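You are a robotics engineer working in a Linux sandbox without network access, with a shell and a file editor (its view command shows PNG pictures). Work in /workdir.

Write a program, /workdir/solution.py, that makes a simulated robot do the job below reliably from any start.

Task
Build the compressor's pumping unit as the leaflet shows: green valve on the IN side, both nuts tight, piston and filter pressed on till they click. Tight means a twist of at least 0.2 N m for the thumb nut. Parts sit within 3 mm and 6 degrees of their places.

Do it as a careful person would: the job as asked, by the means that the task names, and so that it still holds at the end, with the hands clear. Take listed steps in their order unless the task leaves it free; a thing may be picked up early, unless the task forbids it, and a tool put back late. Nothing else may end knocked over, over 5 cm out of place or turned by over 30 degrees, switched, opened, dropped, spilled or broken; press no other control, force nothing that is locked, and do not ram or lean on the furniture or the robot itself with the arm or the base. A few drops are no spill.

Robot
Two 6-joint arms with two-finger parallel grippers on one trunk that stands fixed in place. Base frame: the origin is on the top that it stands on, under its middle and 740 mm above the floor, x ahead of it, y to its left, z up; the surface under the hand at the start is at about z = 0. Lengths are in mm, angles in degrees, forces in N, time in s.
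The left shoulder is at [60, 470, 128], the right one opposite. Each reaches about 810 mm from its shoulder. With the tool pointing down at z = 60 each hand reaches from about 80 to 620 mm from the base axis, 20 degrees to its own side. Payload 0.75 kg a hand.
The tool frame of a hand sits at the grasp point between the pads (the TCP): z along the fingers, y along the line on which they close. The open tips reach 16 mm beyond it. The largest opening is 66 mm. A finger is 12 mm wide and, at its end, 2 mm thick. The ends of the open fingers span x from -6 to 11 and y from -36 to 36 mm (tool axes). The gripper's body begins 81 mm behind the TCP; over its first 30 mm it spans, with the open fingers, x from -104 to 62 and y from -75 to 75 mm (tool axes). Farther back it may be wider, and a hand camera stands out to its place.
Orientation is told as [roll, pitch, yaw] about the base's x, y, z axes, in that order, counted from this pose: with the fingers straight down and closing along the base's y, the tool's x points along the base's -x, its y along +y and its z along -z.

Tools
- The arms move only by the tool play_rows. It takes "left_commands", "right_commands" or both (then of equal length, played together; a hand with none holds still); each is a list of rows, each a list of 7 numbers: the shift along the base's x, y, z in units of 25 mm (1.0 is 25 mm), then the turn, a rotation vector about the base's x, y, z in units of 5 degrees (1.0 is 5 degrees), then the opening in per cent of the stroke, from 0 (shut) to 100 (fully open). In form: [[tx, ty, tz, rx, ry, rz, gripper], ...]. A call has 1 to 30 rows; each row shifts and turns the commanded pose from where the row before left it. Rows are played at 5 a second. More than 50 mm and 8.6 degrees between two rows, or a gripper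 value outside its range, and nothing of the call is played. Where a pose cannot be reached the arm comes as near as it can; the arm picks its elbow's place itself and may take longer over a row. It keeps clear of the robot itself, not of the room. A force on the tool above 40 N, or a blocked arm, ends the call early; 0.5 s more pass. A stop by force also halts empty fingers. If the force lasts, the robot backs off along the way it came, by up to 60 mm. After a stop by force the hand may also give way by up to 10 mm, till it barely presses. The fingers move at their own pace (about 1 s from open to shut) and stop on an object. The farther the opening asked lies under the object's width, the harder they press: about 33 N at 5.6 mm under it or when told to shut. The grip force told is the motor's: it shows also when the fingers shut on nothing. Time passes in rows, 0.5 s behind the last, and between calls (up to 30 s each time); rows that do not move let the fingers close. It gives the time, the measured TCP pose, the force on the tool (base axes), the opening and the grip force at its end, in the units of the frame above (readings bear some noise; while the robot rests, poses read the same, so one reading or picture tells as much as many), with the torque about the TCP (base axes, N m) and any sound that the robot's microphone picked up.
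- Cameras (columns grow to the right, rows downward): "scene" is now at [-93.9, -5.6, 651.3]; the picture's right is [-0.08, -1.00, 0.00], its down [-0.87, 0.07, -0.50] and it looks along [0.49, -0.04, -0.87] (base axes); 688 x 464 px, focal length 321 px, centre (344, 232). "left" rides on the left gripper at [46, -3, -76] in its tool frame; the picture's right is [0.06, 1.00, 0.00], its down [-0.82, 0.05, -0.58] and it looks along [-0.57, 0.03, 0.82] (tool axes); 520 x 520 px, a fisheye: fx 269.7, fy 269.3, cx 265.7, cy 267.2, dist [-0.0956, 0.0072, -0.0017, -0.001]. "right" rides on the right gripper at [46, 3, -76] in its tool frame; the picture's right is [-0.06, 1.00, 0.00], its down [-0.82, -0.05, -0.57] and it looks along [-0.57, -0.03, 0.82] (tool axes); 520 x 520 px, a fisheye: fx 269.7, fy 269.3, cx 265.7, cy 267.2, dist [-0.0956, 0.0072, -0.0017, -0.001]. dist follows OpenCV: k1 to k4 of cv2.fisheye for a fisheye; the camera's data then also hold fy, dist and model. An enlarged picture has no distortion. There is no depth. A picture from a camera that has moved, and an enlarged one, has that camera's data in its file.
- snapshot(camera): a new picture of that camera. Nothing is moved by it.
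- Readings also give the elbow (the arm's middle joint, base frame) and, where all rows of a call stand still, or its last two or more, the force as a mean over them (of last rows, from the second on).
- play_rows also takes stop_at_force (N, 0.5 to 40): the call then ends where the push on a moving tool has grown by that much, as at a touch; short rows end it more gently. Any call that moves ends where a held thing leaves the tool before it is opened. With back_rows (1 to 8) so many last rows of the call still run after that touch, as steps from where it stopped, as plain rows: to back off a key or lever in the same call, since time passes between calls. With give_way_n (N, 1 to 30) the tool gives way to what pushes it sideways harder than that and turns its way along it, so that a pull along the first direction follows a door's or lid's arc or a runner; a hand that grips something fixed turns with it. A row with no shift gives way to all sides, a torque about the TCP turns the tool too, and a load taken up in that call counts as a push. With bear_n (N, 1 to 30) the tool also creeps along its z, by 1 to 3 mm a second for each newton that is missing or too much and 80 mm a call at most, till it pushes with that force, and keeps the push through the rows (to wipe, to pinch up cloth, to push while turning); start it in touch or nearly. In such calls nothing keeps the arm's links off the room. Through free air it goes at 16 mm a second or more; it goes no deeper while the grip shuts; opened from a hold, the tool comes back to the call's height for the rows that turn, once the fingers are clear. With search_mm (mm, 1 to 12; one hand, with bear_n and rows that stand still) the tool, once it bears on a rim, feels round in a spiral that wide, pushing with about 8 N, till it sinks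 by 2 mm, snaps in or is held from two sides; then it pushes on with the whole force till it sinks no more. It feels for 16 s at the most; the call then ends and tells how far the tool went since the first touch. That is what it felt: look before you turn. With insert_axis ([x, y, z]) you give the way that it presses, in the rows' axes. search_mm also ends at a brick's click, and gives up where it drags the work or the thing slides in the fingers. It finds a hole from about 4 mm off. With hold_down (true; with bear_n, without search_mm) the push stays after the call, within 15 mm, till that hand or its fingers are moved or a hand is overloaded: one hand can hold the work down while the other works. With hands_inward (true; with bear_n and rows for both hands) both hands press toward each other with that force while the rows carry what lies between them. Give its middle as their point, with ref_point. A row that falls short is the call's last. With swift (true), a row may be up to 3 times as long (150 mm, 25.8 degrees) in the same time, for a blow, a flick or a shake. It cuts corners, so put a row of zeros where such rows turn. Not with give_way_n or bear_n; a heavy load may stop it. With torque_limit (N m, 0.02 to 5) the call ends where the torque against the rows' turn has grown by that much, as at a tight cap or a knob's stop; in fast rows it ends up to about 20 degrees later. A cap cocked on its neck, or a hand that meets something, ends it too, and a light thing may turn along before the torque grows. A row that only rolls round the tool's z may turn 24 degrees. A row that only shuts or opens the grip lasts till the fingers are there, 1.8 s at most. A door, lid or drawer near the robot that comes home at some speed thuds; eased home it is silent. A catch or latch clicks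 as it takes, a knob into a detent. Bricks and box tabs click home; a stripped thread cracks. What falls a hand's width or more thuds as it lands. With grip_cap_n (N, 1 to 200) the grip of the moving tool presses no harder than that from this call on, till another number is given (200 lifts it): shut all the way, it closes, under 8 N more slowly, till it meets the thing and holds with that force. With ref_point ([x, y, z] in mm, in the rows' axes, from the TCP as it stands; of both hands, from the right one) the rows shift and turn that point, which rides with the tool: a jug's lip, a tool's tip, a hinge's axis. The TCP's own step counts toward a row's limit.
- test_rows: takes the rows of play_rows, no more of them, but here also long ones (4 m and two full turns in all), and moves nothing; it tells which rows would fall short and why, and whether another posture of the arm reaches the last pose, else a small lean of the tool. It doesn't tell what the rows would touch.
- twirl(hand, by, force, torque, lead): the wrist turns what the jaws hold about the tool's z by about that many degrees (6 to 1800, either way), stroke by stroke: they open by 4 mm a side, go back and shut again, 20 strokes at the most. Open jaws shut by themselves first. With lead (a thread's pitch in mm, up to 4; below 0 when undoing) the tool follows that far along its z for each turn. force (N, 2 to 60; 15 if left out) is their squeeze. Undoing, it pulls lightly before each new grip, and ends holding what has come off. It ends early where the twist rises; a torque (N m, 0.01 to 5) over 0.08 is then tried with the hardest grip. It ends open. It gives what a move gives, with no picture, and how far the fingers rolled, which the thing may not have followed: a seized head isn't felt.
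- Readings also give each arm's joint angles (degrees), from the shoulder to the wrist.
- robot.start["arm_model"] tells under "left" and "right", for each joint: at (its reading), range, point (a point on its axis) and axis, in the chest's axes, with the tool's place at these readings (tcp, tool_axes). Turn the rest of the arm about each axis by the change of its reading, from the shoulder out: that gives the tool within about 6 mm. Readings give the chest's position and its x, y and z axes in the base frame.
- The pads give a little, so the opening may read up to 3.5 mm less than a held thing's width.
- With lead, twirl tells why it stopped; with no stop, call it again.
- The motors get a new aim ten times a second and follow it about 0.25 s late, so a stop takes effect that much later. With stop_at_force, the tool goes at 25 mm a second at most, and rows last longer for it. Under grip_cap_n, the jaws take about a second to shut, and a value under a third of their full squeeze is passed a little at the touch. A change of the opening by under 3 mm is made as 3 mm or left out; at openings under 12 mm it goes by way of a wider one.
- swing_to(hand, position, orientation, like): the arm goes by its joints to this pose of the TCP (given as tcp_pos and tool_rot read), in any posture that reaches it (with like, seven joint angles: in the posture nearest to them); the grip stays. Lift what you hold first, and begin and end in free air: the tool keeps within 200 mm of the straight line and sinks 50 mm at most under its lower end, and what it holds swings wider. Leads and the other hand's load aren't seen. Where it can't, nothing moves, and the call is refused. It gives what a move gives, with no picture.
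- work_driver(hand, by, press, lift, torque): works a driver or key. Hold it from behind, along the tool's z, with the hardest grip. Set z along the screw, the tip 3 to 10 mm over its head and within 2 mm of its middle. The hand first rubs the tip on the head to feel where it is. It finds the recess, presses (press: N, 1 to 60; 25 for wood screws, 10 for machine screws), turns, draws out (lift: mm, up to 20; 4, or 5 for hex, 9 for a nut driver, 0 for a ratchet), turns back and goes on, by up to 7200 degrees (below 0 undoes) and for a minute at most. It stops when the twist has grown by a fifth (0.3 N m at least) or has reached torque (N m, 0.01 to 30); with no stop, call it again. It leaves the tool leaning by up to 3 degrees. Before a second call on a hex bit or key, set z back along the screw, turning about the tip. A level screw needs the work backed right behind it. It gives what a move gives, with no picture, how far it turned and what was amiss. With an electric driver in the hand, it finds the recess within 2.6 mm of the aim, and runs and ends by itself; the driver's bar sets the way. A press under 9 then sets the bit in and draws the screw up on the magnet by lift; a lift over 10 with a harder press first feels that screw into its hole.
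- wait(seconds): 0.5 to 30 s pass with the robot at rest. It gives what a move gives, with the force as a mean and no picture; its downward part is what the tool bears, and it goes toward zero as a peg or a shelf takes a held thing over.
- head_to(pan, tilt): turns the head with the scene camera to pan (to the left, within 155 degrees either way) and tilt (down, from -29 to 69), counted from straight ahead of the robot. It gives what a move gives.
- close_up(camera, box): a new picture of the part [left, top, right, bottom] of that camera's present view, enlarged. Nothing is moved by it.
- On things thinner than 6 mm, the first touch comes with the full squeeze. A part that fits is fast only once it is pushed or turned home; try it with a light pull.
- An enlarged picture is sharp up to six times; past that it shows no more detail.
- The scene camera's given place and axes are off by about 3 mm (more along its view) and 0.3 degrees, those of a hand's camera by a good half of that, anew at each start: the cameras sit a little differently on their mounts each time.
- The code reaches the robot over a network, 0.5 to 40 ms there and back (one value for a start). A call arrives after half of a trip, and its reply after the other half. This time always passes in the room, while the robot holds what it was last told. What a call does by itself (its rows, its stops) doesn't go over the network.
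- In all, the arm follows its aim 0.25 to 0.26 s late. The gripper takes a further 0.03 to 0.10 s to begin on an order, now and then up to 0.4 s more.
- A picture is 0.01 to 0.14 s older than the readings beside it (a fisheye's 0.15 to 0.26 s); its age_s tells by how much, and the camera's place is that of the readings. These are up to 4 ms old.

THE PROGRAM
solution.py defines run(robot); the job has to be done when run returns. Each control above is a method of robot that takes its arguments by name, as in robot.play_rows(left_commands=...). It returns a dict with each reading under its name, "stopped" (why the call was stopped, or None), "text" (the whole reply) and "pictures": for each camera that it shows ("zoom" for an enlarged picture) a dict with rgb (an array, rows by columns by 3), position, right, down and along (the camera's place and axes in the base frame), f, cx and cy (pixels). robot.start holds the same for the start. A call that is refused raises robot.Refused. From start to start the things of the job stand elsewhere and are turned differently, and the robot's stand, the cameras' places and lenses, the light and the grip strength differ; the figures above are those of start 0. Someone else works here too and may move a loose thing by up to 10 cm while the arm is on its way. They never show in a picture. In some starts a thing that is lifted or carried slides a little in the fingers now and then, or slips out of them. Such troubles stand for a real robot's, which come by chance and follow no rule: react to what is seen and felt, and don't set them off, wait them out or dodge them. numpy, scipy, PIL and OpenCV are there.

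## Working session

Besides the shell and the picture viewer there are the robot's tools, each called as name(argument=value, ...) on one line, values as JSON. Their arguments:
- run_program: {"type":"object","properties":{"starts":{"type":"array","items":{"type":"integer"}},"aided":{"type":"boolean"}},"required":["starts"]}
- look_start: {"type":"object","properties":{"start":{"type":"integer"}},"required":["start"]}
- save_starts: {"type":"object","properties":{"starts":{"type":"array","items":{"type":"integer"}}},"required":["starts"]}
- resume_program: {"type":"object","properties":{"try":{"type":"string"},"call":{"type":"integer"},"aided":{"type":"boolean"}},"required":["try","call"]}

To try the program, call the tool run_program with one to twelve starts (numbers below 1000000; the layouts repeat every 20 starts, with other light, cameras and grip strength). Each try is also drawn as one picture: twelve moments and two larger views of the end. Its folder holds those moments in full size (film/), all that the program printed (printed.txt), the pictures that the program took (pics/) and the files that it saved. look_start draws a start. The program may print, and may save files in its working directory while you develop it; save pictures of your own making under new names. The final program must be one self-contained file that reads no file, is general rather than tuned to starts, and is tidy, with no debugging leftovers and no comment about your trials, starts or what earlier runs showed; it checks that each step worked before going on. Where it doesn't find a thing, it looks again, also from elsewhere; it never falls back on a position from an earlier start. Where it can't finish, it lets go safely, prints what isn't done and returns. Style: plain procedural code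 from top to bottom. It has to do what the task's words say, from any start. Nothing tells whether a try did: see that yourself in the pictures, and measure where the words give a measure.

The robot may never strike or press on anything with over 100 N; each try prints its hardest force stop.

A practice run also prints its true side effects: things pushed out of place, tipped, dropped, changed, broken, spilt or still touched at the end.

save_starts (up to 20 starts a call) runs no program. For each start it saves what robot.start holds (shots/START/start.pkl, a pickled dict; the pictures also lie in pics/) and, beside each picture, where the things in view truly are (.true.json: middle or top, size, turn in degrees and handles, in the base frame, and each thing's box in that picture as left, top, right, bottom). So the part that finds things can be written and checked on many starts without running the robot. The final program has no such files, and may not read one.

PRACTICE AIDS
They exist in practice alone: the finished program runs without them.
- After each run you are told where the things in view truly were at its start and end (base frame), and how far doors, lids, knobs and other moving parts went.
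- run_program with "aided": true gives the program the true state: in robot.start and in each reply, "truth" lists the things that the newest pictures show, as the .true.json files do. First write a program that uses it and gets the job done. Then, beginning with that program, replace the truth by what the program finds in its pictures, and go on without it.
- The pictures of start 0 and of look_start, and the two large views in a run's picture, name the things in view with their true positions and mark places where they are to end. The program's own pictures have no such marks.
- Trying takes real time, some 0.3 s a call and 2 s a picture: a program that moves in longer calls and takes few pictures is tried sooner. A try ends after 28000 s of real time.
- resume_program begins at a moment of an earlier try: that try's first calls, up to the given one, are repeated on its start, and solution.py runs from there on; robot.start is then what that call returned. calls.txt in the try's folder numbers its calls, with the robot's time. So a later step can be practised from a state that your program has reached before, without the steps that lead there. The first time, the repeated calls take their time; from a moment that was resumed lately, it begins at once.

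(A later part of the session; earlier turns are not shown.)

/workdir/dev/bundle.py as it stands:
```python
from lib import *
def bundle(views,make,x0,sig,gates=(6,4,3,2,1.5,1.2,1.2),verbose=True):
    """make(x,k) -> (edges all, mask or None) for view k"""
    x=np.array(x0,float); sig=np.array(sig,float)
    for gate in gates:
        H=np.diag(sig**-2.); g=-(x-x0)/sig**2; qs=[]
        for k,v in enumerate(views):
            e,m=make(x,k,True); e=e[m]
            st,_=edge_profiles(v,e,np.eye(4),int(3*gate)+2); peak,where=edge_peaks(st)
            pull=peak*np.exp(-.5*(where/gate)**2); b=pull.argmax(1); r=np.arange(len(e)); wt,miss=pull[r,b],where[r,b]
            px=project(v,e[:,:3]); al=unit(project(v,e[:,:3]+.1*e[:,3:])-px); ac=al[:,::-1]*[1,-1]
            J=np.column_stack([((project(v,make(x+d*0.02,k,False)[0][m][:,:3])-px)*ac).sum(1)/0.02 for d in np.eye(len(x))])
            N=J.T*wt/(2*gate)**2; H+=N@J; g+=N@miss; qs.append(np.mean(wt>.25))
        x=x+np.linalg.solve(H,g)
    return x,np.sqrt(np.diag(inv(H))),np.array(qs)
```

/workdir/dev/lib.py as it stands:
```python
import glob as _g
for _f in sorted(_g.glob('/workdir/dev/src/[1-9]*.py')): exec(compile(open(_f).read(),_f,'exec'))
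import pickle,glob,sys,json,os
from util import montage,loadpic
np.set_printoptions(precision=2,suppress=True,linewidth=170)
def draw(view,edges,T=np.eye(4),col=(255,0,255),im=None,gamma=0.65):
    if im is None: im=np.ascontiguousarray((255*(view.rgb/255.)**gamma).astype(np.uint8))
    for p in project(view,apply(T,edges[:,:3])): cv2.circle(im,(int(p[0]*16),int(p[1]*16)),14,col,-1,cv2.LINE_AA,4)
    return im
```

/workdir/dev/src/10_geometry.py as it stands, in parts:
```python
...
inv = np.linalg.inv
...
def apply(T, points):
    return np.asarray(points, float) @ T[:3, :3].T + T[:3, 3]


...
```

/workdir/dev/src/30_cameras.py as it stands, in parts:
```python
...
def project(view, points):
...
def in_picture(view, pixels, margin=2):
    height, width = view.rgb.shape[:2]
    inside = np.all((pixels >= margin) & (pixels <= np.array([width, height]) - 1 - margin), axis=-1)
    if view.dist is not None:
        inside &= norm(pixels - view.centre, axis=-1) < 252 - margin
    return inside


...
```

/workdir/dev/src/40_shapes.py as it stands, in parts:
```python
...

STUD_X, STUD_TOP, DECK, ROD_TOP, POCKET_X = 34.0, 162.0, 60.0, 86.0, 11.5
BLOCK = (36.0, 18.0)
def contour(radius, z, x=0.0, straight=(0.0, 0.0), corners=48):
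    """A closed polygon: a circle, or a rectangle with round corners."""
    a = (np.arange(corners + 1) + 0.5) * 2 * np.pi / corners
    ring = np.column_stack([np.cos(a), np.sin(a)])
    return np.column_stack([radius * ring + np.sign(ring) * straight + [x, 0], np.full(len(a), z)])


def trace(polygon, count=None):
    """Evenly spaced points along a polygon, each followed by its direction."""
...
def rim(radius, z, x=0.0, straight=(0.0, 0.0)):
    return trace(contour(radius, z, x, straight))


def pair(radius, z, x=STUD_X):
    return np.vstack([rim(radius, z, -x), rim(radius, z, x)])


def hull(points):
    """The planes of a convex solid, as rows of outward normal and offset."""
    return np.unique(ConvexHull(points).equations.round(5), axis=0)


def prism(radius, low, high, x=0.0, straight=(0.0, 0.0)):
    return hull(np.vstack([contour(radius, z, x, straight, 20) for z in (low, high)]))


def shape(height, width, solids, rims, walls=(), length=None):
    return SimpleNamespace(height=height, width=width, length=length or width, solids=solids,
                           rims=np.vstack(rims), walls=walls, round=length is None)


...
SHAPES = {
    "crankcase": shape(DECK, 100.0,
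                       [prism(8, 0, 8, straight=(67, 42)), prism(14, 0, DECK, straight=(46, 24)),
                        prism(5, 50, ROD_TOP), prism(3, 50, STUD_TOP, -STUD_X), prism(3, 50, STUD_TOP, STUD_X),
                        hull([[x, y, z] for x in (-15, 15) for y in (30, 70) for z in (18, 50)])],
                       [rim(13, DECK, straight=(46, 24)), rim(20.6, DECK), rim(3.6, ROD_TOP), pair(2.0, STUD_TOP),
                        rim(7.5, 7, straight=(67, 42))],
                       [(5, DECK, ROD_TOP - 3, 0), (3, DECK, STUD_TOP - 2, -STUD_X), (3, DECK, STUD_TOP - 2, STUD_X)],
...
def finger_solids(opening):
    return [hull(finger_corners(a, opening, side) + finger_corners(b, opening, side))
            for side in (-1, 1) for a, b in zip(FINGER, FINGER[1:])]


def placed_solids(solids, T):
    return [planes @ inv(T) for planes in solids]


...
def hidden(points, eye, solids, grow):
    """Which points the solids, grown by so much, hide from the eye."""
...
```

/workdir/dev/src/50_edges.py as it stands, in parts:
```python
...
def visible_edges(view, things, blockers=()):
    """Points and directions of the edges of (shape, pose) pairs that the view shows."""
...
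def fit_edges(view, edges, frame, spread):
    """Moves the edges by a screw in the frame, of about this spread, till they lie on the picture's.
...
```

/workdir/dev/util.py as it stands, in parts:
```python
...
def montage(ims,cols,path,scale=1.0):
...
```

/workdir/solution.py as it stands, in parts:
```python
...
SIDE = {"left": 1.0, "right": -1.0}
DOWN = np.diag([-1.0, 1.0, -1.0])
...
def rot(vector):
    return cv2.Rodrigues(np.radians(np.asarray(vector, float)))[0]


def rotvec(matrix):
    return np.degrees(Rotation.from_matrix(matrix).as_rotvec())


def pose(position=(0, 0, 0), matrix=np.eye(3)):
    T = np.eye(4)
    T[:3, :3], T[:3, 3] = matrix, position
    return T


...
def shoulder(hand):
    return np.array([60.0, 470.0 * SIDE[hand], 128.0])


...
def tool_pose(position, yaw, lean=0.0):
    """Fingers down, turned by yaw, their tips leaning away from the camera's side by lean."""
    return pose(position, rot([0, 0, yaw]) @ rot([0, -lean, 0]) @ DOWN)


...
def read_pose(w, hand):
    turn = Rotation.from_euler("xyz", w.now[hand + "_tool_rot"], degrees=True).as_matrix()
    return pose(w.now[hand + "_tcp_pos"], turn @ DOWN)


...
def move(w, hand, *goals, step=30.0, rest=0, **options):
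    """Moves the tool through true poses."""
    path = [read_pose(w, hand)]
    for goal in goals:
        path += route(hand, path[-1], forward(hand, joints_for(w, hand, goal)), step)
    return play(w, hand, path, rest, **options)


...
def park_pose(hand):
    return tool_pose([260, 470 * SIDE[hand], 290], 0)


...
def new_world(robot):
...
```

```bash
cd /workdir; python3 - <<'E'
import pickle,re,glob
o=pickle.load(open(sorted(glob.glob('runs/*/log.pkl'))[-1],'rb'))
last=None
for z,lean,az,yaw,t in o:
    if (z,lean,az)!=last: print('\n',z,lean,az,end=': '); last=(z,lean,az)
    m=re.search(r'\(row (\d): (.*?); short by ([\d.]+) mm and ([\d.]+)',t)
    print('%s%s%4.0f'%(m[1],'b' if 'body' in m[2] else '?',10+float(m[3])) if m else 'ok',end='  ')
print(); print(set(re.search(r'\(row (\d): (.*?); short',t[4])[2] for t in o if 'short by' in t[4]))
E
```

```text
 20 0 -100: 2b 193  2b 193  2b 192  2b 192  2b 190  2b 189  2b 187  2b 186  2b 188  2b 186  
 20 0 -70: 2b  44  2b  44  2b  44  2b  42  2b  40  2b  39  2b  36  2b  38  2b  36  2b  38  
 20 0 -40: 3b 191  3b 191  3b 191  3b 190  3b 189  3b 187  3b 187  3b 186  3b 187  3b 189  
 20 0 -10: 3b 171  3b 171  3b 171  3b 170  3b 168  3b 169  3b 167  3b 167  3b 167  3b 169  
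 20 0 20: 3b 205  3b 205  3b 204  3b 202  3b 201  3b 201  3b 200  3b 199  3b 200  3b 201  
 200 0 -100: 2b 168  2b 168  2b 167  2b 167  2b 166  2b 164  2b 163  2b 163  2b 163  2b 162  
 200 0 -70: 2b  34  2b  34  2b  33  2b  33  2b  32  2b  29  2b  28  2b  29  2b  29  2b  29  
 200 0 -40: 3b 191  3b 193  3b 192  3b 190  3b 189  3b 187  3b 187  3b 186  3b 187  3b 189  
 200 0 -10: 3b 171  3b 172  3b 171  3b 170  3b 168  3b 167  3b 169  3b 165  3b 167  3b 169  
 200 0 20: 2?  66  2?  65  2?  64  2?  63  2?  63  2?  64  2?  66  2?  68  2?  68  2?  69  
 20 30 -100: 2b 230  2b 236  2b 236  2b 228  2b 212  2b 186  2b 148  2b 109  2b  92  2b 106  
 20 30 -70: 2b 112  2b 123  2b 123  2b 110  2b  79  3b 265  3b 181  3b 130  3b 127  3b 175  
 20 30 -40: 3b 268  2b  46  2b  47  3b 271  3b 221  3b 163  3b 111  3b  80  3b  82  3b 108  
 20 30 -10: 3b 240  3b 268  3b 269  3b 243  3b 198  3b 146  3b  99  3b  71  3b  71  3b  96  
 20 30 20: 2?  71  2b 106  2b 106  2b  55  3b 235  3b 174  3b 118  3b  90  2?  42  2?  81  
{'joint 2 at its end (1 is at the shoulder)', 'the arm is stretched', "the arm would meet the robot's body"}
```

```bash
cd /workdir; python3 - <<'E'
import json,glob
for s in range(20):
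    seen={}
    for f in glob.glob(f'shots/{s}/pics/*.true.json'):
        d=json.load(open(f)); d=d['things'] if isinstance(d,dict) and 'things' in d else d
        for t in d:
            seen[(t['name'],tuple(t['centre']))]=t
    ck=[k[1][:2] for k in seen if k[0]=='pump crankcase']
    print(s,ck,[(k[0].split()[-1] if 'valve' not in k[0] else k[0],int(k[1][0]),int(k[1][1])) for k in seen if k[1][0]<170 and abs(k[1][1])<560 and k[0]!='pump crankcase'])
E
cat > dev/exp6.py <<'E'
import pickle,re
def run(robot):
    w=new_world(robot)
    for hand in SIDE: move(w,hand,park_pose(hand))
    h='right'
    def test(*goals):
        path=[read_pose(w,h)]+list(goals)
        rows=[[float(v) for v in [*(B[:3, 3] - A[:3, 3]) / 25, *rotvec(B[:3, :3] @ A[:3, :3].T) / 5, 100]] for A,B in zip(path,path[1:])]
        return robot.test_rows(right_commands=rows)['text']
    out=[]
    for z,tilt in ((20,(0,0)),(120,(0,0)),(230,(0,0)),(20,(0,20)),(20,(0,40)),(20,(30,0)),(20,(-30,0))):
      for y in range(-440,130,25):
            R=rot([*tilt,0])@rot([0,0,45])@DOWN
            t=test(tool_pose([330,-400,200],20),pose([330,y,z],R),*[pose([x,y,z],R) for x in np.arange(310,-101,-20)]); out.append((z,tilt,y,t))
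    pickle.dump(out,open('log.pkl','wb'))
E
cat dev/src/[1-9]*.py dev/exp6.py > solution.py
```

```text
0 [(330.0, 30.0)] [('inlet valve', 116, -75)]
1 [(280.0, 80.0)] [('liner', 87, 198)]
2 [(280.0, 80.0)] [('valve plate', 153, 148), ('head', 83, -112), ('spacer', 108, -285), ('filter', 94, 28)]
3 [(280.0, 80.0)] [('inlet valve', 132, -100), ('head', 91, -210)]
4 [(130.0, 30.0)] [('cylinder', 162, 238), ('inlet valve', 114, -220), ('outlet valve', 157, 137), ('spacer', 22, 123), ('spacer', -49, -198), ('piston', 39, 286), ('filter', 128, -274)]
5 [(230.0, -20.0)] [('liner', 84, 192), ('inlet valve', 155, 96), ('outlet valve', 140, -107), ('head', 17, -120), ('filter', 70, -241)]
6 [(230.0, -20.0)] [('valve plate', 85, 236)]
7 [(280.0, -20.0)] [('inlet valve', 146, 16), ('filter', 11, -180)]
8 [(330.0, 30.0)] [('nut', 149, -69)]
9 [(230.0, -70.0)] [('piston', 157, -190), ('nut', 95, -124)]
10 [] [('piston', 44, 187), ('filter', 112, -70)]
11 [(330.0, 30.0)] [('liner', 142, 114), ('head', 146, -101)]
12 [] [('cylinder', 34, 152), ('inlet valve', 72, -225), ('spacer', 127, -271), ('nut', 72, -37), ('nut', 42, -104)]
13 [(280.0, 30.0)] [('nut', 84, -187)]
14 [(330.0, 30.0)] [('spacer', 133, -261)]
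15 [(230.0, 30.0)] [('valve plate', 66, 139), ('outlet valve', 116, -248), ('spacer', 109, -85), ('nut', 114, 37)]
16 [(180.0, -20.0)] [('valve plate', 47, 313), ('spacer', 71, -181), ('piston', 157, 229), ('nut', 151, -374), ('nut', -48, -273), ('filter', 2, -138)]
17 [(280.0, 80.0)] [('liner', 117, 104), ('head', 146, -122), ('nut', 138, -259), ('nut', 157, 10)]
18 [] [('liner', 84, 37), ('cylinder', 93, 185)]
19 [(180.0, -20.0)] [('cylinder', -16, 222), ('head', -6, -273), ('piston', 119, 233), ('nut', 84, -90)]
```

run_program(starts=[2], aided=true)

```text
start 2: the program ran to its end; ended at 10 s after 163 calls; force stops 0; side effects: none; picture: runs/013_start2/film.png
truly, at the start (base frame, mm): cylinder liner middle [488.0, 392.0, 25.0], turned -88.0 degrees; finned cylinder middle [390.0, 205.0, 23.0], turned -82.0 degrees; valve plate middle [153.0, 148.0, 5.0], turned 59.0 degrees; inlet valve middle [413.0, -306.0, 10.0], turned -2.0 degrees; outlet valve middle [193.0, -193.0, 10.0], turned 13.0 degrees; cylinder head middle [83.0, -112.0, 18.0], turned -165.0 degrees; black spacer middle [108.0, -285.0, 4.0], turned -126.0 degrees; black spacer middle [352.0, -62.0, 4.0], turned -128.0 degrees; piston middle [185.0, 313.0, 14.0], turned -134.0 degrees; thumb nut middle [433.0, -79.0, 7.0], turned 150.0 degrees; thumb nut middle [334.0, -200.0, 7.0], turned 130.0 degrees; intake filter middle [94.0, 28.0, 15.0], turned 36.0 degrees; pump crankcase middle [280.0, 80.0, 81.0], turned -90.0 degrees; leaflet middle [574.0, -41.0, 133.0], turned -87.0 degrees
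truly, at the end (base frame, mm): cylinder liner middle [488.0, 392.0, 25.0], turned -88.0 degrees; finned cylinder middle [390.0, 205.0, 23.0], turned -82.0 degrees; valve plate middle [153.0, 148.0, 5.0], turned 59.0 degrees; inlet valve middle [413.0, -306.0, 10.0], turned -2.0 degrees; outlet valve middle [193.0, -193.0, 10.0], turned 13.0 degrees; cylinder head middle [83.0, -112.0, 18.0], turned -165.0 degrees; black spacer middle [108.0, -285.0, 4.0], turned -126.0 degrees; black spacer middle [352.0, -62.0, 4.0], turned -128.0 degrees; piston middle [185.0, 313.0, 14.0], turned -134.0 degrees; thumb nut middle [433.0, -79.0, 7.0], turned 150.0 degrees; thumb nut middle [334.0, -200.0, 7.0], turned 130.0 degrees; intake filter middle [94.0, 28.0, 15.0], turned 36.0 degrees; pressure gauge middle [240.0, 723.0, 43.0], turned -90.0 degrees; regulator bonnet middle [355.0, 720.0, 32.0], turned -90.0 degrees; wooden stand middle [240.0, 775.0, 11.0], turned -90.0 degrees; blue coupler middle [240.0, 827.0, 34.0], turned -90.0 degrees
```

```bash
cd /workdir; python3 - <<'E'
import pickle,re,glob
o=pickle.load(open(sorted(glob.glob('runs/*/log.pkl'))[-1],'rb'))
last=None
print(o[5][3])
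for z,tilt,y,t in o:
    if (z,tilt)!=last: print('\n',z,tilt,end=': '); last=(z,tilt)
    m=re.search(r'\(row (\d+): (.*?); short by ([\d.]+) mm and ([\d.]+)',t)
    print('%d:%s%.0f'%(y,'' if 'body' in m[2] else '?',330-20*(int(m[1])-2)+float(m[3])) if m else '%d:ok'%y,end=' ')
E
```

```text
right hand would fall short: row 14, 15, 16, 17, 18, 19, 20, 21, 22, 23 (row 14: the arm would meet the robot's body; short by 17.0 mm and 0.0 degrees; no clear posture reaches the last pose from here)

 20 (0, 0): -440:230 -415:215 -390:188 -365:159 -340:140 -315:107 -290:106 -265:112 -240:119 -215:123 -190:130 -165:136 -140:141 -115:147 -90:152 -65:159 -40:165 -15:170 10:176 35:182 60:187 85:?348 110:?376 
 120 (0, 0): -440:143 -415:107 -390:89 -365:89 -340:95 -315:101 -290:106 -265:113 -240:119 -215:124 -190:130 -165:136 -140:141 -115:147 -90:154 -65:159 -40:165 -15:171 10:176 35:182 60:?349 85:?376 110:?402 
 230 (0, 0): -440:71 -415:78 -390:83 -365:89 -340:95 -315:101 -290:106 -265:112 -240:119 -215:124 -190:130 -165:136 -140:141 -115:147 -90:154 -65:159 -40:165 -15:171 10:?354 35:?378 60:?401 85:?426 110:?450 
 20 (0, 20): -440:208 -415:193 -390:165 -365:143 -340:124 -315:94 -290:38 -265:44 -240:49 -215:55 -190:61 -165:67 -140:73 -115:79 -90:85 -65:90 -40:96 -15:102 10:109 35:114 60:?357 85:?384 110:?409 
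 20 (0, 40): -440:203 -415:190 -390:150 -365:134 -340:114 -315:83 -290:-22 -265:-16 -240:-11 -215:-5 -190:1 -165:6 -140:13 -115:19 -90:33 -65:67 -40:87 -15:92 10:?348 35:?369 60:?392 85:?415 110:?440 
 20 (30, 0): -440:235 -415:231 -390:222 -365:225 -340:219 -315:200 -290:159 -265:89 -240:95 -215:100 -190:106 -165:112 -140:117 -115:124 -90:129 -65:135 -40:141 -15:146 10:153 35:159 60:164 85:170 110:176 
 20 (-30, 0): -440:219 -415:189 -390:154 -365:140 -340:119 -315:124 -290:130 -265:136 -240:141 -215:147 -190:154 -165:159 -140:165 -115:171 -90:176 -65:183 -40:188 -15:?341 10:?365 35:?390 60:?414 85:?438 110:?463 
```

```bash
cd /workdir; python3 - <<'E'
import pickle
d=pickle.load(open('shots/2/start.pkl','rb'))
for h in('left','right'):
    m=d['arm_model'][h]
    print(h,m if not isinstance(m,dict) else {k:v for k,v in m.items()})
E
cat > dev/exp6.py <<'E'
import pickle,re
def run(robot):
    w=new_world(robot)
    for hand in SIDE: move(w,hand,park_pose(hand))
    def test(h,*goals):
        path=[read_pose(w,h)]+list(goals)
        rows=[[float(v) for v in [*(B[:3, 3] - A[:3, 3]) / 25, *rotvec(B[:3, :3] @ A[:3, :3].T) / 5, 100]] for A,B in zip(path,path[1:])]
        return robot.test_rows(**{h+'_commands':rows})['text']
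    for h,s in SIDE.items():
      for j1 in (74,78,85,95,105,115,130,160):
        p=shoulder(h)*[1,1,0]+rot([0,0,-s*j1])@[260,0,100]
        t=test(h,tool_pose(shoulder(h)*[1,1,0]+rot([0,0,-s*j1/2])@[260,0,150],-s*j1/2),tool_pose(p,-s*j1))
        print(h,j1,t.replace("the arm would meet the robot's body",'BODY').replace('hand would fall short','')[:200])
    for h,s in SIDE.items():
      for j1 in (85,110):
        p=shoulder(h)*[1,1,0]+rot([0,0,-s*j1])@[240,0,150]
        try:
            r=robot.swing_to(hand=h,position=[float(v) for v in p],orientation=[0,0,-s*j1]); print(h,j1,r[h+'_joint angles'],r['stopped'])
        except robot.Refused as e: print(h,j1,'refused',e)
E
cat dev/src/[1-9]*.py dev/exp6.py > solution.py
```

```text
left {'at': [53.4, 24.51, 0.0, 54.44, 0.11, 101.99, 53.03], 'range': [[-175.0, 175.0], [-104.0, 70.0], [0.0, 0.0], [2.0, 178.0], [-175.0, 175.0], [-105.0, 126.0], [-175.0, 175.0]], 'point': [[60.0, 470.0, -48.0], [60.0, 470.0, 0.0], [60.0, 470.0, 0.0], [166.5, 326.6, 248.3], [283.5, 169.0, 286.6], [342.1, 90.2, 305.8], [340.9, 91.4, 201.0]], 'axis': [[0.0, 0.0, -1.0], [0.8029, 0.5962, 0.0], [0.0, 0.0, 0.0], [0.8029, 0.5962, 0.0], [-0.5851, 0.788, -0.1916], [0.8031, 0.5959, -0.0019], [0.0114, -0.0122, 0.9999]], 'slides': [False, False, False, False, False, False, False], 'tcp': [339.9, 92.6, 106.0], 'tool_axes': [[-0.9999, 0.006, 0.0107], [0.0061, 0.9999, 0.0121], [-0.0106, 0.0122, -0.9999]]}
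right {'at': [40.62, 6.86, 0.0, 80.09, -0.02, 93.91, 40.36], 'range': [[-175.0, 175.0], [-104.0, 70.0], [0.0, 0.0], [2.0, 178.0], [-175.0, 175.0], [-105.0, 126.0], [-175.0, 175.0]], 'point': [[60.0, -470.0, -48.0], [60.0, -470.0, 0.0], [60.0, -470.0, 0.0], [132.1, -408.2, 290.8], [283.7, -278.2, 301.4], [359.5, -213.2, 306.7], [358.3, -214.2, 202.0]], 'axis': [[0.0, 0.0, 1.0], [-0.651, 0.7591, 0.0], [0.0, 0.0, 0.0], [-0.651, 0.7591, 0.0], [0.758, 0.6501, 0.0532], [-0.651, 0.7591, -0.0003], [-0.0112, -0.01, -0.9999]], 'slides': [False, False, False, False, False, False, False], 'tcp': [357.3, -215.2, 107.0], 'tool_axes': [[-0.9999, -0.0036, 0.0105], [-0.0037, 0.9999, -0.01], [-0.0104, -0.01, -0.9999]]}
```

run_program(starts=[2], aided=true)

```text
start 2: the program ran to its end; ended at 7 s after 22 calls; force stops 0; side effects: none; picture: runs/014_start2/film.png
truly, at the start (base frame, mm): cylinder liner middle [488.0, 392.0, 25.0], turned -88.0 degrees; finned cylinder middle [390.0, 205.0, 23.0], turned -82.0 degrees; valve plate middle [153.0, 148.0, 5.0], turned 59.0 degrees; inlet valve middle [413.0, -306.0, 10.0], turned -2.0 degrees; outlet valve middle [193.0, -193.0, 10.0], turned 13.0 degrees; cylinder head middle [83.0, -112.0, 18.0], turned -165.0 degrees; black spacer middle [108.0, -285.0, 4.0], turned -126.0 degrees; black spacer middle [352.0, -62.0, 4.0], turned -128.0 degrees; piston middle [185.0, 313.0, 14.0], turned -134.0 degrees; thumb nut middle [433.0, -79.0, 7.0], turned 150.0 degrees; thumb nut middle [334.0, -200.0, 7.0], turned 130.0 degrees; intake filter middle [94.0, 28.0, 15.0], turned 36.0 degrees; pump crankcase middle [280.0, 80.0, 81.0], turned -90.0 degrees; leaflet middle [574.0, -41.0, 133.0], turned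 -87.0 degrees
truly, at the end (base frame, mm): cylinder liner middle [488.0, 392.0, 25.0], turned -88.0 degrees; finned cylinder middle [390.0, 205.0, 23.0], turned -82.0 degrees; valve plate middle [153.0, 148.0, 5.0], turned 59.0 degrees; inlet valve middle [413.0, -306.0, 10.0], turned -2.0 degrees; outlet valve middle [193.0, -193.0, 10.0], turned 13.0 degrees; cylinder head middle [83.0, -112.0, 18.0], turned -165.0 degrees; black spacer middle [108.0, -285.0, 4.0], turned -126.0 degrees; black spacer middle [352.0, -62.0, 4.0], turned -128.0 degrees; piston middle [185.0, 313.0, 14.0], turned -134.0 degrees; thumb nut middle [433.0, -79.0, 7.0], turned 150.0 degrees; thumb nut middle [334.0, -200.0, 7.0], turned 130.0 degrees; intake filter middle [94.0, 28.0, 15.0], turned 36.0 degrees; pressure gauge middle [240.0, 723.0, 43.0], turned -90.0 degrees; regulator bonnet middle [355.0, 720.0, 32.0], turned -90.0 degrees; wooden stand middle [240.0, 775.0, 11.0], turned -90.0 degrees; blue coupler middle [240.0, 827.0, 34.0], turned -90.0 degrees
left 74 every row is in reach
left 78 left : row 2 (row 2: BODY; short by 8.0 mm and 2.0 degrees; no clear posture reaches the last pose from here; it does with the tool turned by [-3.0, 15.0, 0.0] degrees about the base axes)
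left 85 left : row 2 (row 2: BODY; short by 41.0 mm and 9.0 degrees; no clear posture reaches the last pose from here; it does with the tool turned by [-1.0, 15.0, 0.0] degrees about the base axes)
left 95 left : row 2 (row 2: BODY; short by 87.0 mm and 19.0 degrees; no clear posture reaches the last pose from here; it does with the tool turned by [3.0, 30.0, 0.0] degrees about the base axes)
left 105 left : row 2 (row 2: BODY; short by 128.0 mm and 28.0 degrees; no clear posture reaches the last pose from here)
left 115 left : row 2 (row 2: BODY; short by 168.0 mm and 38.0 degrees; no clear posture reaches the last pose from here)
left 130 left : row 2 (row 2: BODY; short by 228.0 mm and 52.0 degrees; no clear posture reaches the last pose from here)
left 160 left : row 1, 2 (row 1: BODY; short by 27.0 mm and 6.0 degrees; no clear posture reaches the last pose from here)
right 74 every row is in reach
right 78 right : row 2 (row 2: BODY; short by 9.0 mm and 2.0 degrees; no clear posture reaches the last pose from here; it does with the tool turned by [-8.0, 13.0, 0.0] degrees about the base axes)
right 85 right : row 2 (row 2: BODY; short by 41.0 mm and 9.0 degrees; no clear posture reaches the last pose from here; it does with the tool turned by [1.0, 15.0, 0.0] degrees about the base axes)
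right 95 right : row 2 (row 2: BODY; short by 87.0 mm and 19.0 degrees; no clear posture reaches the last pose from here; it does with the tool turned by [-3.0, 30.0, 0.0] degrees about the base axes)
right 105 right : row 2 (row 2: BODY; short by 127.0 mm and 28.0 degrees; no clear posture reaches the last pose from here)
right 115 right : row 2 (row 2: BODY; short by 168.0 mm and 38.0 degrees; no clear posture reaches the last pose from here)
right 130 right : row 2 (row 2: BODY; short by 229.0 mm and 53.0 degrees; no clear posture reaches the last pose from here)
right 160 right : row 1, 2 (row 1: BODY; short by 26.0 mm and 6.0 degrees; no clear posture reaches the last pose from here)
left 85 refused it found no way there; nothing moved
left 110 refused it found no way there; nothing moved
right 85 refused it found no way there; nothing moved
right 110 refused it found no way there; nothing moved
```

```bash
cd /workdir; cat $(ls -d runs/* | tail -1)/printed.txt
```

```text
left 74 every row is in reach
left 78 left : row 2 (row 2: BODY; short by 8.0 mm and 2.0 degrees; no clear posture reaches the last pose from here; it does with the tool turned by [-3.0, 15.0, 0.0] degrees about the base axes)
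left 85 left : row 2 (row 2: BODY; short by 41.0 mm and 9.0 degrees; no clear posture reaches the last pose from here; it does with the tool turned by [-1.0, 15.0, 0.0] degrees about the base axes)
left 95 left : row 2 (row 2: BODY; short by 87.0 mm and 19.0 degrees; no clear posture reaches the last pose from here; it does with the tool turned by [3.0, 30.0, 0.0] degrees about the base axes)
left 105 left : row 2 (row 2: BODY; short by 128.0 mm and 28.0 degrees; no clear posture reaches the last pose from here)
left 115 left : row 2 (row 2: BODY; short by 168.0 mm and 38.0 degrees; no clear posture reaches the last pose from here)
left 130 left : row 2 (row 2: BODY; short by 228.0 mm and 52.0 degrees; no clear posture reaches the last pose from here)
left 160 left : row 1, 2 (row 1: BODY; short by 27.0 mm and 6.0 degrees; no clear posture reaches the last pose from here)
right 74 every row is in reach
right 78 right : row 2 (row 2: BODY; short by 9.0 mm and 2.0 degrees; no clear posture reaches the last pose from here; it does with the tool turned by [-8.0, 13.0, 0.0] degrees about the base axes)
right 85 right : row 2 (row 2: BODY; short by 41.0 mm and 9.0 degrees; no clear posture reaches the last pose from here; it does with the tool turned by [1.0, 15.0, 0.0] degrees about the base axes)
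right 95 right : row 2 (row 2: BODY; short by 87.0 mm and 19.0 degrees; no clear posture reaches the last pose from here; it does with the tool turned by [-3.0, 30.0, 0.0] degrees about the base axes)
right 105 right : row 2 (row 2: BODY; short by 127.0 mm and 28.0 degrees; no clear posture reaches the last pose from here)
right 115 right : row 2 (row 2: BODY; short by 168.0 mm and 38.0 degrees; no clear posture reaches the last pose from here)
right 130 right : row 2 (row 2: BODY; short by 229.0 mm and 53.0 degrees; no clear posture reaches the last pose from here)
right 160 right : row 1, 2 (row 1: BODY; short by 26.0 mm and 6.0 degrees; no clear posture reaches the last pose from here)
left 85 refused it found no way there; nothing moved
left 110 refused it found no way there; nothing moved
right 85 refused it found no way there; nothing moved
right 110 refused it found no way there; nothing moved
```

```bash
cd /workdir
python3 - <<'E'
import json,glob,numpy as np,pickle
L={}
for s in range(20):
    seen={}
    for f in glob.glob(f'shots/{s}/pics/*.true.json'):
        d=json.load(open(f)); d=d['things'] if isinstance(d,dict) and 'things' in d else d
        for t in d:
            seen[(t['name'],tuple(t['centre']))]=t
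    L[s]=[t for t in seen.values() if abs(t['centre'][1])<600]
    out=[]
    for t in L[s]:
        x,y,_=t['centre']; sg=1 if y>0 else -1
        n=np.array([np.cos(np.radians(14)),sg*np.sin(np.radians(14))])
        d=-(np.array([x-60,y-470*sg])@n)
        if d>0:
            a=np.radians(t['yaw']); c=abs(n@[np.cos(a),np.sin(a)])
            out.append('%s(%d,%d) d=%d'%(t['name'].split()[-1] if 'valve' not in t['name'] else t['name'],x,y,d)+(' cos=%.2f'%c if t['size'][0]>80 or 'filter' in t['name'] else ''))
    print(s,len(L[s]),out)
pickle.dump(L,open('dev/layouts.pkl','wb'))
E
```

```text
0 14 ['inlet valve(116,-75) d=41']
1 14 ['liner(87,198) d=39']
2 14 ['head(83,-112) d=64 cos=0.87', 'filter(94,28) d=73 cos=0.93']
3 14 ['inlet valve(132,-100) d=19', 'head(91,-210) d=32 cos=0.99']
4 14 ['inlet valve(114,-220) d=8', 'spacer(22,123) d=120', 'spacer(-49,-198) d=171', 'piston(39,286) d=64', 'crankcase(130,30) d=38 cos=0.24']
5 14 ['liner(84,192) d=43', 'outlet valve(140,-107) d=10', 'head(17,-120) d=126 cos=1.00', 'filter(70,-241) d=45 cos=0.39']
6 14 ['valve plate(85,236) d=32 cos=0.93']
7 14 ['inlet valve(146,16) d=26', 'filter(11,-180) d=117 cos=0.00']
8 14 ['nut(149,-69) d=10']
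9 14 ['nut(95,-124) d=49']
10 15 ['piston(44,187) d=83', 'filter(112,-70) d=46 cos=0.81']
11 14 ['liner(142,114) d=6', 'head(146,-101) d=5 cos=0.96']
12 12 ['cylinder(34,152) d=102 cos=0.67', 'inlet valve(72,-225) d=47', 'nut(72,-37) d=93', 'nut(42,-104) d=106']
13 14 ['nut(84,-187) d=45']
14 14 []
15 14 ['valve plate(66,139) d=74 cos=0.44', 'spacer(109,-85) d=45', 'nut(114,37) d=52']
16 13 ['valve plate(47,313) d=50 cos=0.19', 'spacer(71,-181) d=59', 'nut(-48,-273) d=152', 'filter(2,-138) d=136 cos=0.44']
17 14 ['liner(117,104) d=33', 'head(146,-122) d=0 cos=0.80', 'nut(157,10) d=17']
18 15 ['liner(84,37) d=81', 'cylinder(93,185) d=36 cos=0.14']
19 14 ['cylinder(-16,222) d=133 cos=0.77', 'head(-6,-273) d=111 cos=0.79', 'piston(119,233) d=0', 'nut(84,-90) d=68']
```

```bash
cd /workdir/dev; cat > t1.py <<'E'
from lib import *
V,err,tiles,truth=pickle.load(open('../runs/010_start2/log.pkl','rb'))
ims=[]
for n,h,z,wide,found in V:
    if n!='pump crankcase': continue
    z.pose=found@inv(wide.given)@z.given
    T=pose([270,80,0],rot([0,0,-90]))
    e=visible_edges(z,[(SHAPES['crankcase'],T)])
    ims.append(draw(z,e))
montage(ims[1:],2,'/tmp/m.png',1.0)
E
python3 t1.py
```

```text
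(no output)
```

View /tmp/m.png

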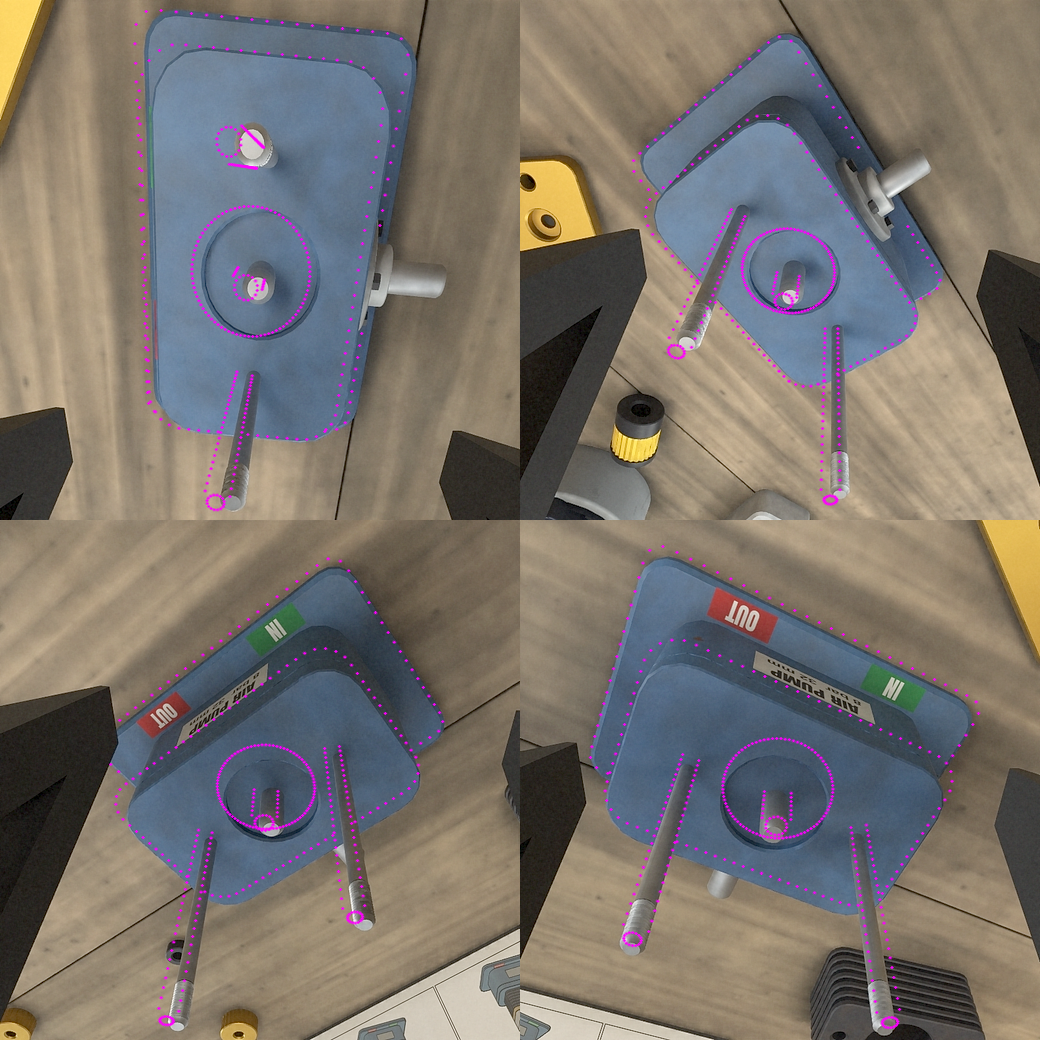

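```bash
cd /workdir/dev; cat > t1.py <<'E'
from bundle import *
V,err,tiles,truth=pickle.load(open('../runs/010_start2/log.pkl','rb'))
views=[]
for n,h,z,wide,found in V:
    if n!='pump crankcase': continue
    z.pose=found@inv(wide.given)@z.given; views.append(z)
views=views[1:]
names='x y yaw deck hl hw cr rec rod rodr stud sx bl bw bz br'.split()
x0=np.array([273,80,-90,60,58,35,13,20.3,86,3.6,161,34,74,49,7,7.5])
def mk(x,k,vis):
    X,Y,yaw,deck,hl,hw,cr,rec,rod,rodr,stud,sx,bl,bw,bz,br=x
    T=pose([X,Y,0],rot([0,0,yaw]))
    s=shape(deck,100,[prism(br,0,bz,straight=(bl-br,bw-br)),prism(cr,0,deck,straight=(hl-cr,hw-cr)),prism(5,50,rod),prism(3,50,stud,-sx),prism(3,50,stud,sx),hull([[x, y, z] for x in (-15, 15) for y in (30, 70) for z in (18, 50)])],
       [trace(contour(cr,deck,0,(hl-cr,hw-cr)),120),trace(contour(rec,deck),60),trace(contour(rodr,rod),20),trace(contour(2,stud,sx),16),trace(contour(2,stud,-sx),16),trace(contour(br,bz,0,(bl-br,bw-br)),120)],length=150)
    v=views[k]; lines=[s.rims]; le=apply(inv(T),v.pose[:3,3])
    for radius,low,high,xx in [(5,deck,rod-3,0),(3,deck,stud-2,-sx),(3,deck,stud-2,sx)]:
        dx,dy=le[:2]-[xx,0]; sp=np.arccos(min(1,radius/np.hypot(dx,dy)))
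        for a in np.arctan2(dy,dx)+np.array([-sp,sp]):
            lines.append(trace(np.array([[xx+radius*np.cos(a),radius*np.sin(a),z] for z in(low,high)]),20))
    l=np.vstack(lines); e=np.hstack([apply(T,l[:,:3]),l[:,3:]@T[:3,:3].T])
    if not vis: return e,None
    m=~hidden(e[:,:3],v.pose[:3,3],placed_solids(s.solids,T),-.4)&~hidden(e[:,:3],v.pose[:3,3],placed_solids(finger_solids(v.opening),v.tool),2)&in_picture(v,project(v,e[:,:3]),6)
    return e,m
x,sd,q=bundle(views,mk,x0,[3,3,1,4,3,3,3,1,4,1,3,.5,3,3,3,3],gates=(8,6,5,4,3,2,1.5,1.2,1.2))
for n,a,b in zip(names,x,sd): print(n,round(a,2),round(b,2),end='; ')
print(q)
ims=[]
for k,v in enumerate(views):
    e,m=mk(x,k,True); ims.append(draw(v,e[m]))
montage(ims,2,'/tmp/m.png',1.0)
E
python3 t1.py
```

```text
x 273.72 0.03; y 80.32 0.04; yaw -89.98 0.06; deck 66.03 0.13; hl 57.7 0.09; hw 35.59 0.07; cr 15.77 0.36; rec 19.39 0.08; rod 86.62 0.31; rodr 3.24 0.1; stud 161.86 0.13; sx 33.93 0.05; bl 73.09 0.11; bw 50.04 0.09; bz 6.6 0.37; br 8.77 0.65; [0.94 0.99 0.95 0.96]
```

View /tmp/m.png

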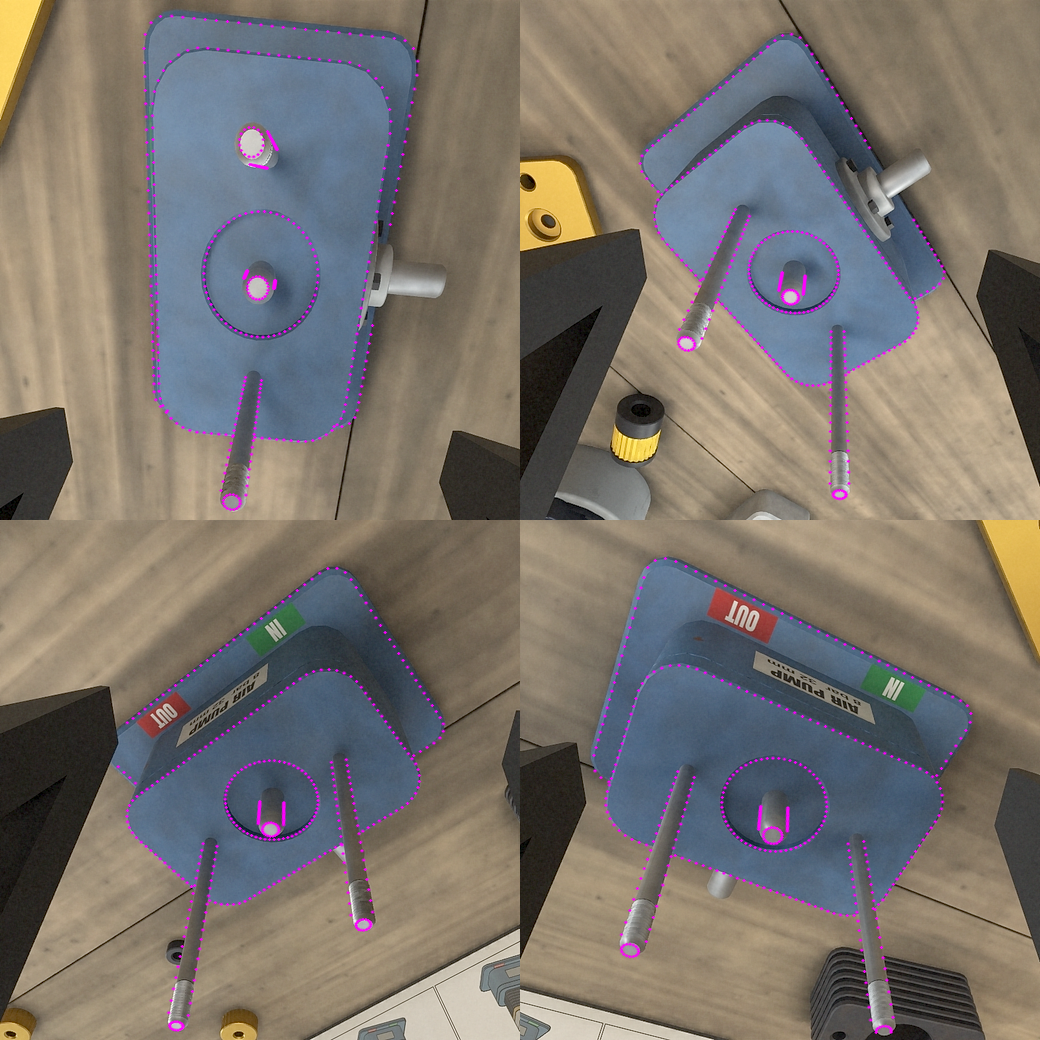

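```bash
cd /workdir/dev; python3 - <<'E'
import re
p='src/40_shapes.py'; s=open(p).read()
s=s.replace("34.0, 162.0, 60.0, 86.0, 11.5","34.0, 162.0, 66.0, 86.6, 11.5")
s=s.replace("prism(8, 0, 8, straight=(67, 42)), prism(14, 0, DECK, straight=(46, 24))","prism(9, 0, 7, straight=(64, 41)), prism(16, 0, DECK, straight=(42, 20))")
s=s.replace("[rim(13, DECK, straight=(46, 24)), rim(20.6, DECK), rim(3.6, ROD_TOP), pair(2.0, STUD_TOP),\n                        rim(7.5, 7, straight=(67, 42))]","[rim(15.7, DECK, straight=(42, 20)), rim(19.4, DECK), rim(3.2, ROD_TOP), pair(2.0, STUD_TOP),\n                        rim(9, 6.6, straight=(64, 41))]")
open(p,'w').write(s)
E
grep -n "15.7" src/40_shapes.py | head -2; cat meas.py | head -50; python3 - <<'E'
from lib import *
V,err,flat=pickle.load(open('../runs/009_start0/log.pkl','rb'))
print([ (v[0],v[1]) for v in V]); print(len(V[0]))
E
```

```text
64:                       [rim(15.7, DECK, straight=(42, 20)), rim(19.4, DECK), rim(3.2, ROD_TOP), pair(2.0, STUD_TOP),
import sys; sys.path.insert(0,'/workdir/dev')
from util import *
from sol_exp3 import *
from scipy.optimize import minimize
from scipy.ndimage import map_coordinates
from scipy.signal import find_peaks
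np.set_printoptions(precision=2,suppress=True,linewidth=160)
V,err,flat=pickle.load(open('runs/009_start0/log.pkl','rb'))
def getview(i):
    v=V[i][2]; wide=V[i][3]; found=V[i][4]
    if found is not None: v.pose=found@inv(wide.given)@v.given
    return v
def samp(v,X):
    u=project(v,X); L=np.log(v.rgb.astype(float)+12)
    return np.stack([map_coordinates(L[...,c],[u[...,1],u[...,0]],order=1,mode='nearest') for c in range(3)],-1)
def radial(v,c,z,rmax):
    a=np.linspace(0,2*np.pi,72,endpoint=False); r=np.arange(0.5,rmax,0.05)
    X=np.stack([c[0]+r[:,None]*np.cos(a),c[1]+r[:,None]*np.sin(a),z+0*r[:,None]*a],-1)
    S=samp(v,X); g=norm(S[3:]-S[:-3],axis=-1); return r[:-3]+0.075,np.minimum(g,0.15).mean(1)
def centre(v,c0,z,rmax,rng=10):
    f=lambda c:-(radial(v,c,z,rmax)[1]**3).sum()
    best=min(([c0[0]+a,c0[1]+b] for a in np.arange(-rng,rng+.1,0.7) for b in np.arange(-rng,rng+.1,0.7)),key=f)
    return minimize(f,best,method='Nelder-Mead',options=dict(initial_simplex=np.array(best)+[[0,0],[.3,0],[0,.3]])).x
if __name__=='__main__':
  for ids,c0,z,rmax in (((5,6,7),(441,160),50,21),((11,12,13),(262,228),28,17),((25,27),(110,-80),20,9),((31,32,33),(266,-206),13,14),((37,38,39),(292,-96),8,9),((8,9,10),(380,319),46,23)):
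    for i in ids:
        v=getview(i); c=centre(v,c0,z,rmax,4); r,g=radial(v,c,z,rmax); p,_=find_peaks(g,height=0.03,prominence=0.015)
        print(i,V[i][0],c,'eye',v.pose[:3,3]-[*c,z],' '.join('%.2f(%d)'%(r[k],g[k]*100) for k in p))
[('fingers', 'left'), ('fingers', 'left'), ('fingers', 'left'), ('fingers', 'left'), ('touch', 'left'), ('cylinder liner', 'left'), ('cylinder liner', 'left'), ('cylinder liner', 'left'), ('finned cylinder', 'left'), ('finned cylinder', 'left'), ('finned cylinder', 'left'), ('piston', 'left'), ('piston', 'left'), ('piston', 'left'), ('pump crankcase', 'left'), ('pump crankcase', 'left'), ('pump crankcase', 'left'), ('pump crankcase', 'left'), ('pump crankcase', 'left'), ('pump crankcase', 'left'), ('fingers', 'right'), ('fingers', 'right'), ('fingers', 'right'), ('fingers', 'right'), ('touch', 'right'), ('inlet valve', 'right'), ('inlet valve', 'right'), ('inlet valve', 'right'), ('cylinder head', 'right'), ('cylinder head', 'right'), ('cylinder head', 'right'), ('thumb nut', 'right'), ('thumb nut', 'right'), ('thumb nut', 'right'), ('intake filter', 'right'), ('intake filter', 'right'), ('intake filter', 'right'), ('black spacer', 'right'), ('black spacer', 'right'), ('black spacer', 'right')]
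3
```

```bash
cd /workdir/dev; cat > t1.py <<'E'
from lib import *
V,err,flat=pickle.load(open('../runs/009_start0/log.pkl','rb'))
V2,_,_,_=pickle.load(open('../runs/010_start2/log.pkl','rb'))
def gv(v):
    n,h,z,wide,found=v
    z.pose=found@inv(wide.given)@z.given
    if not hasattr(z,'tool'): z.hand=None
    return z
ims=[]
for i in (28,29,30):
    z=gv(V[i]); z.pose[:3,3]*=1.005
    T=pose([200,-336,0],rot([0,0,-10])); best=None
    for yaw in range(-90,90,10):
        T=pose([201,-336,0],rot([0,0,yaw])); e=visible_edges(z,[(SHAPES['head'],T)])
        M,q=fit_edges(z,e,T,[3,3,.1,0,0,5])
        if best is None or q>best[0]: best=(q,M@T)
    print(best[0],best[1][:3,3],rotvec(best[1][:3,:3]))
    ims.append(draw(z,visible_edges(z,[(SHAPES['head'],best[1])])))
for i in (34,35,36): ims.append(draw(gv(V[i]),np.zeros((0,6))))
montage(ims,3,'/tmp/m.png',0.9)
E
python3 t1.py
```

```text
0.8990228013029316 [ 199.84 -338.12   -0.02] [ -0.    -0.   -12.55]
0.7245508982035929 [ 199.56 -338.21   -0.06] [ -0.    -0.   -12.58]
0.793002915451895 [ 199.36 -338.46   -0.04] [ -0.    -0.   -12.46]
```

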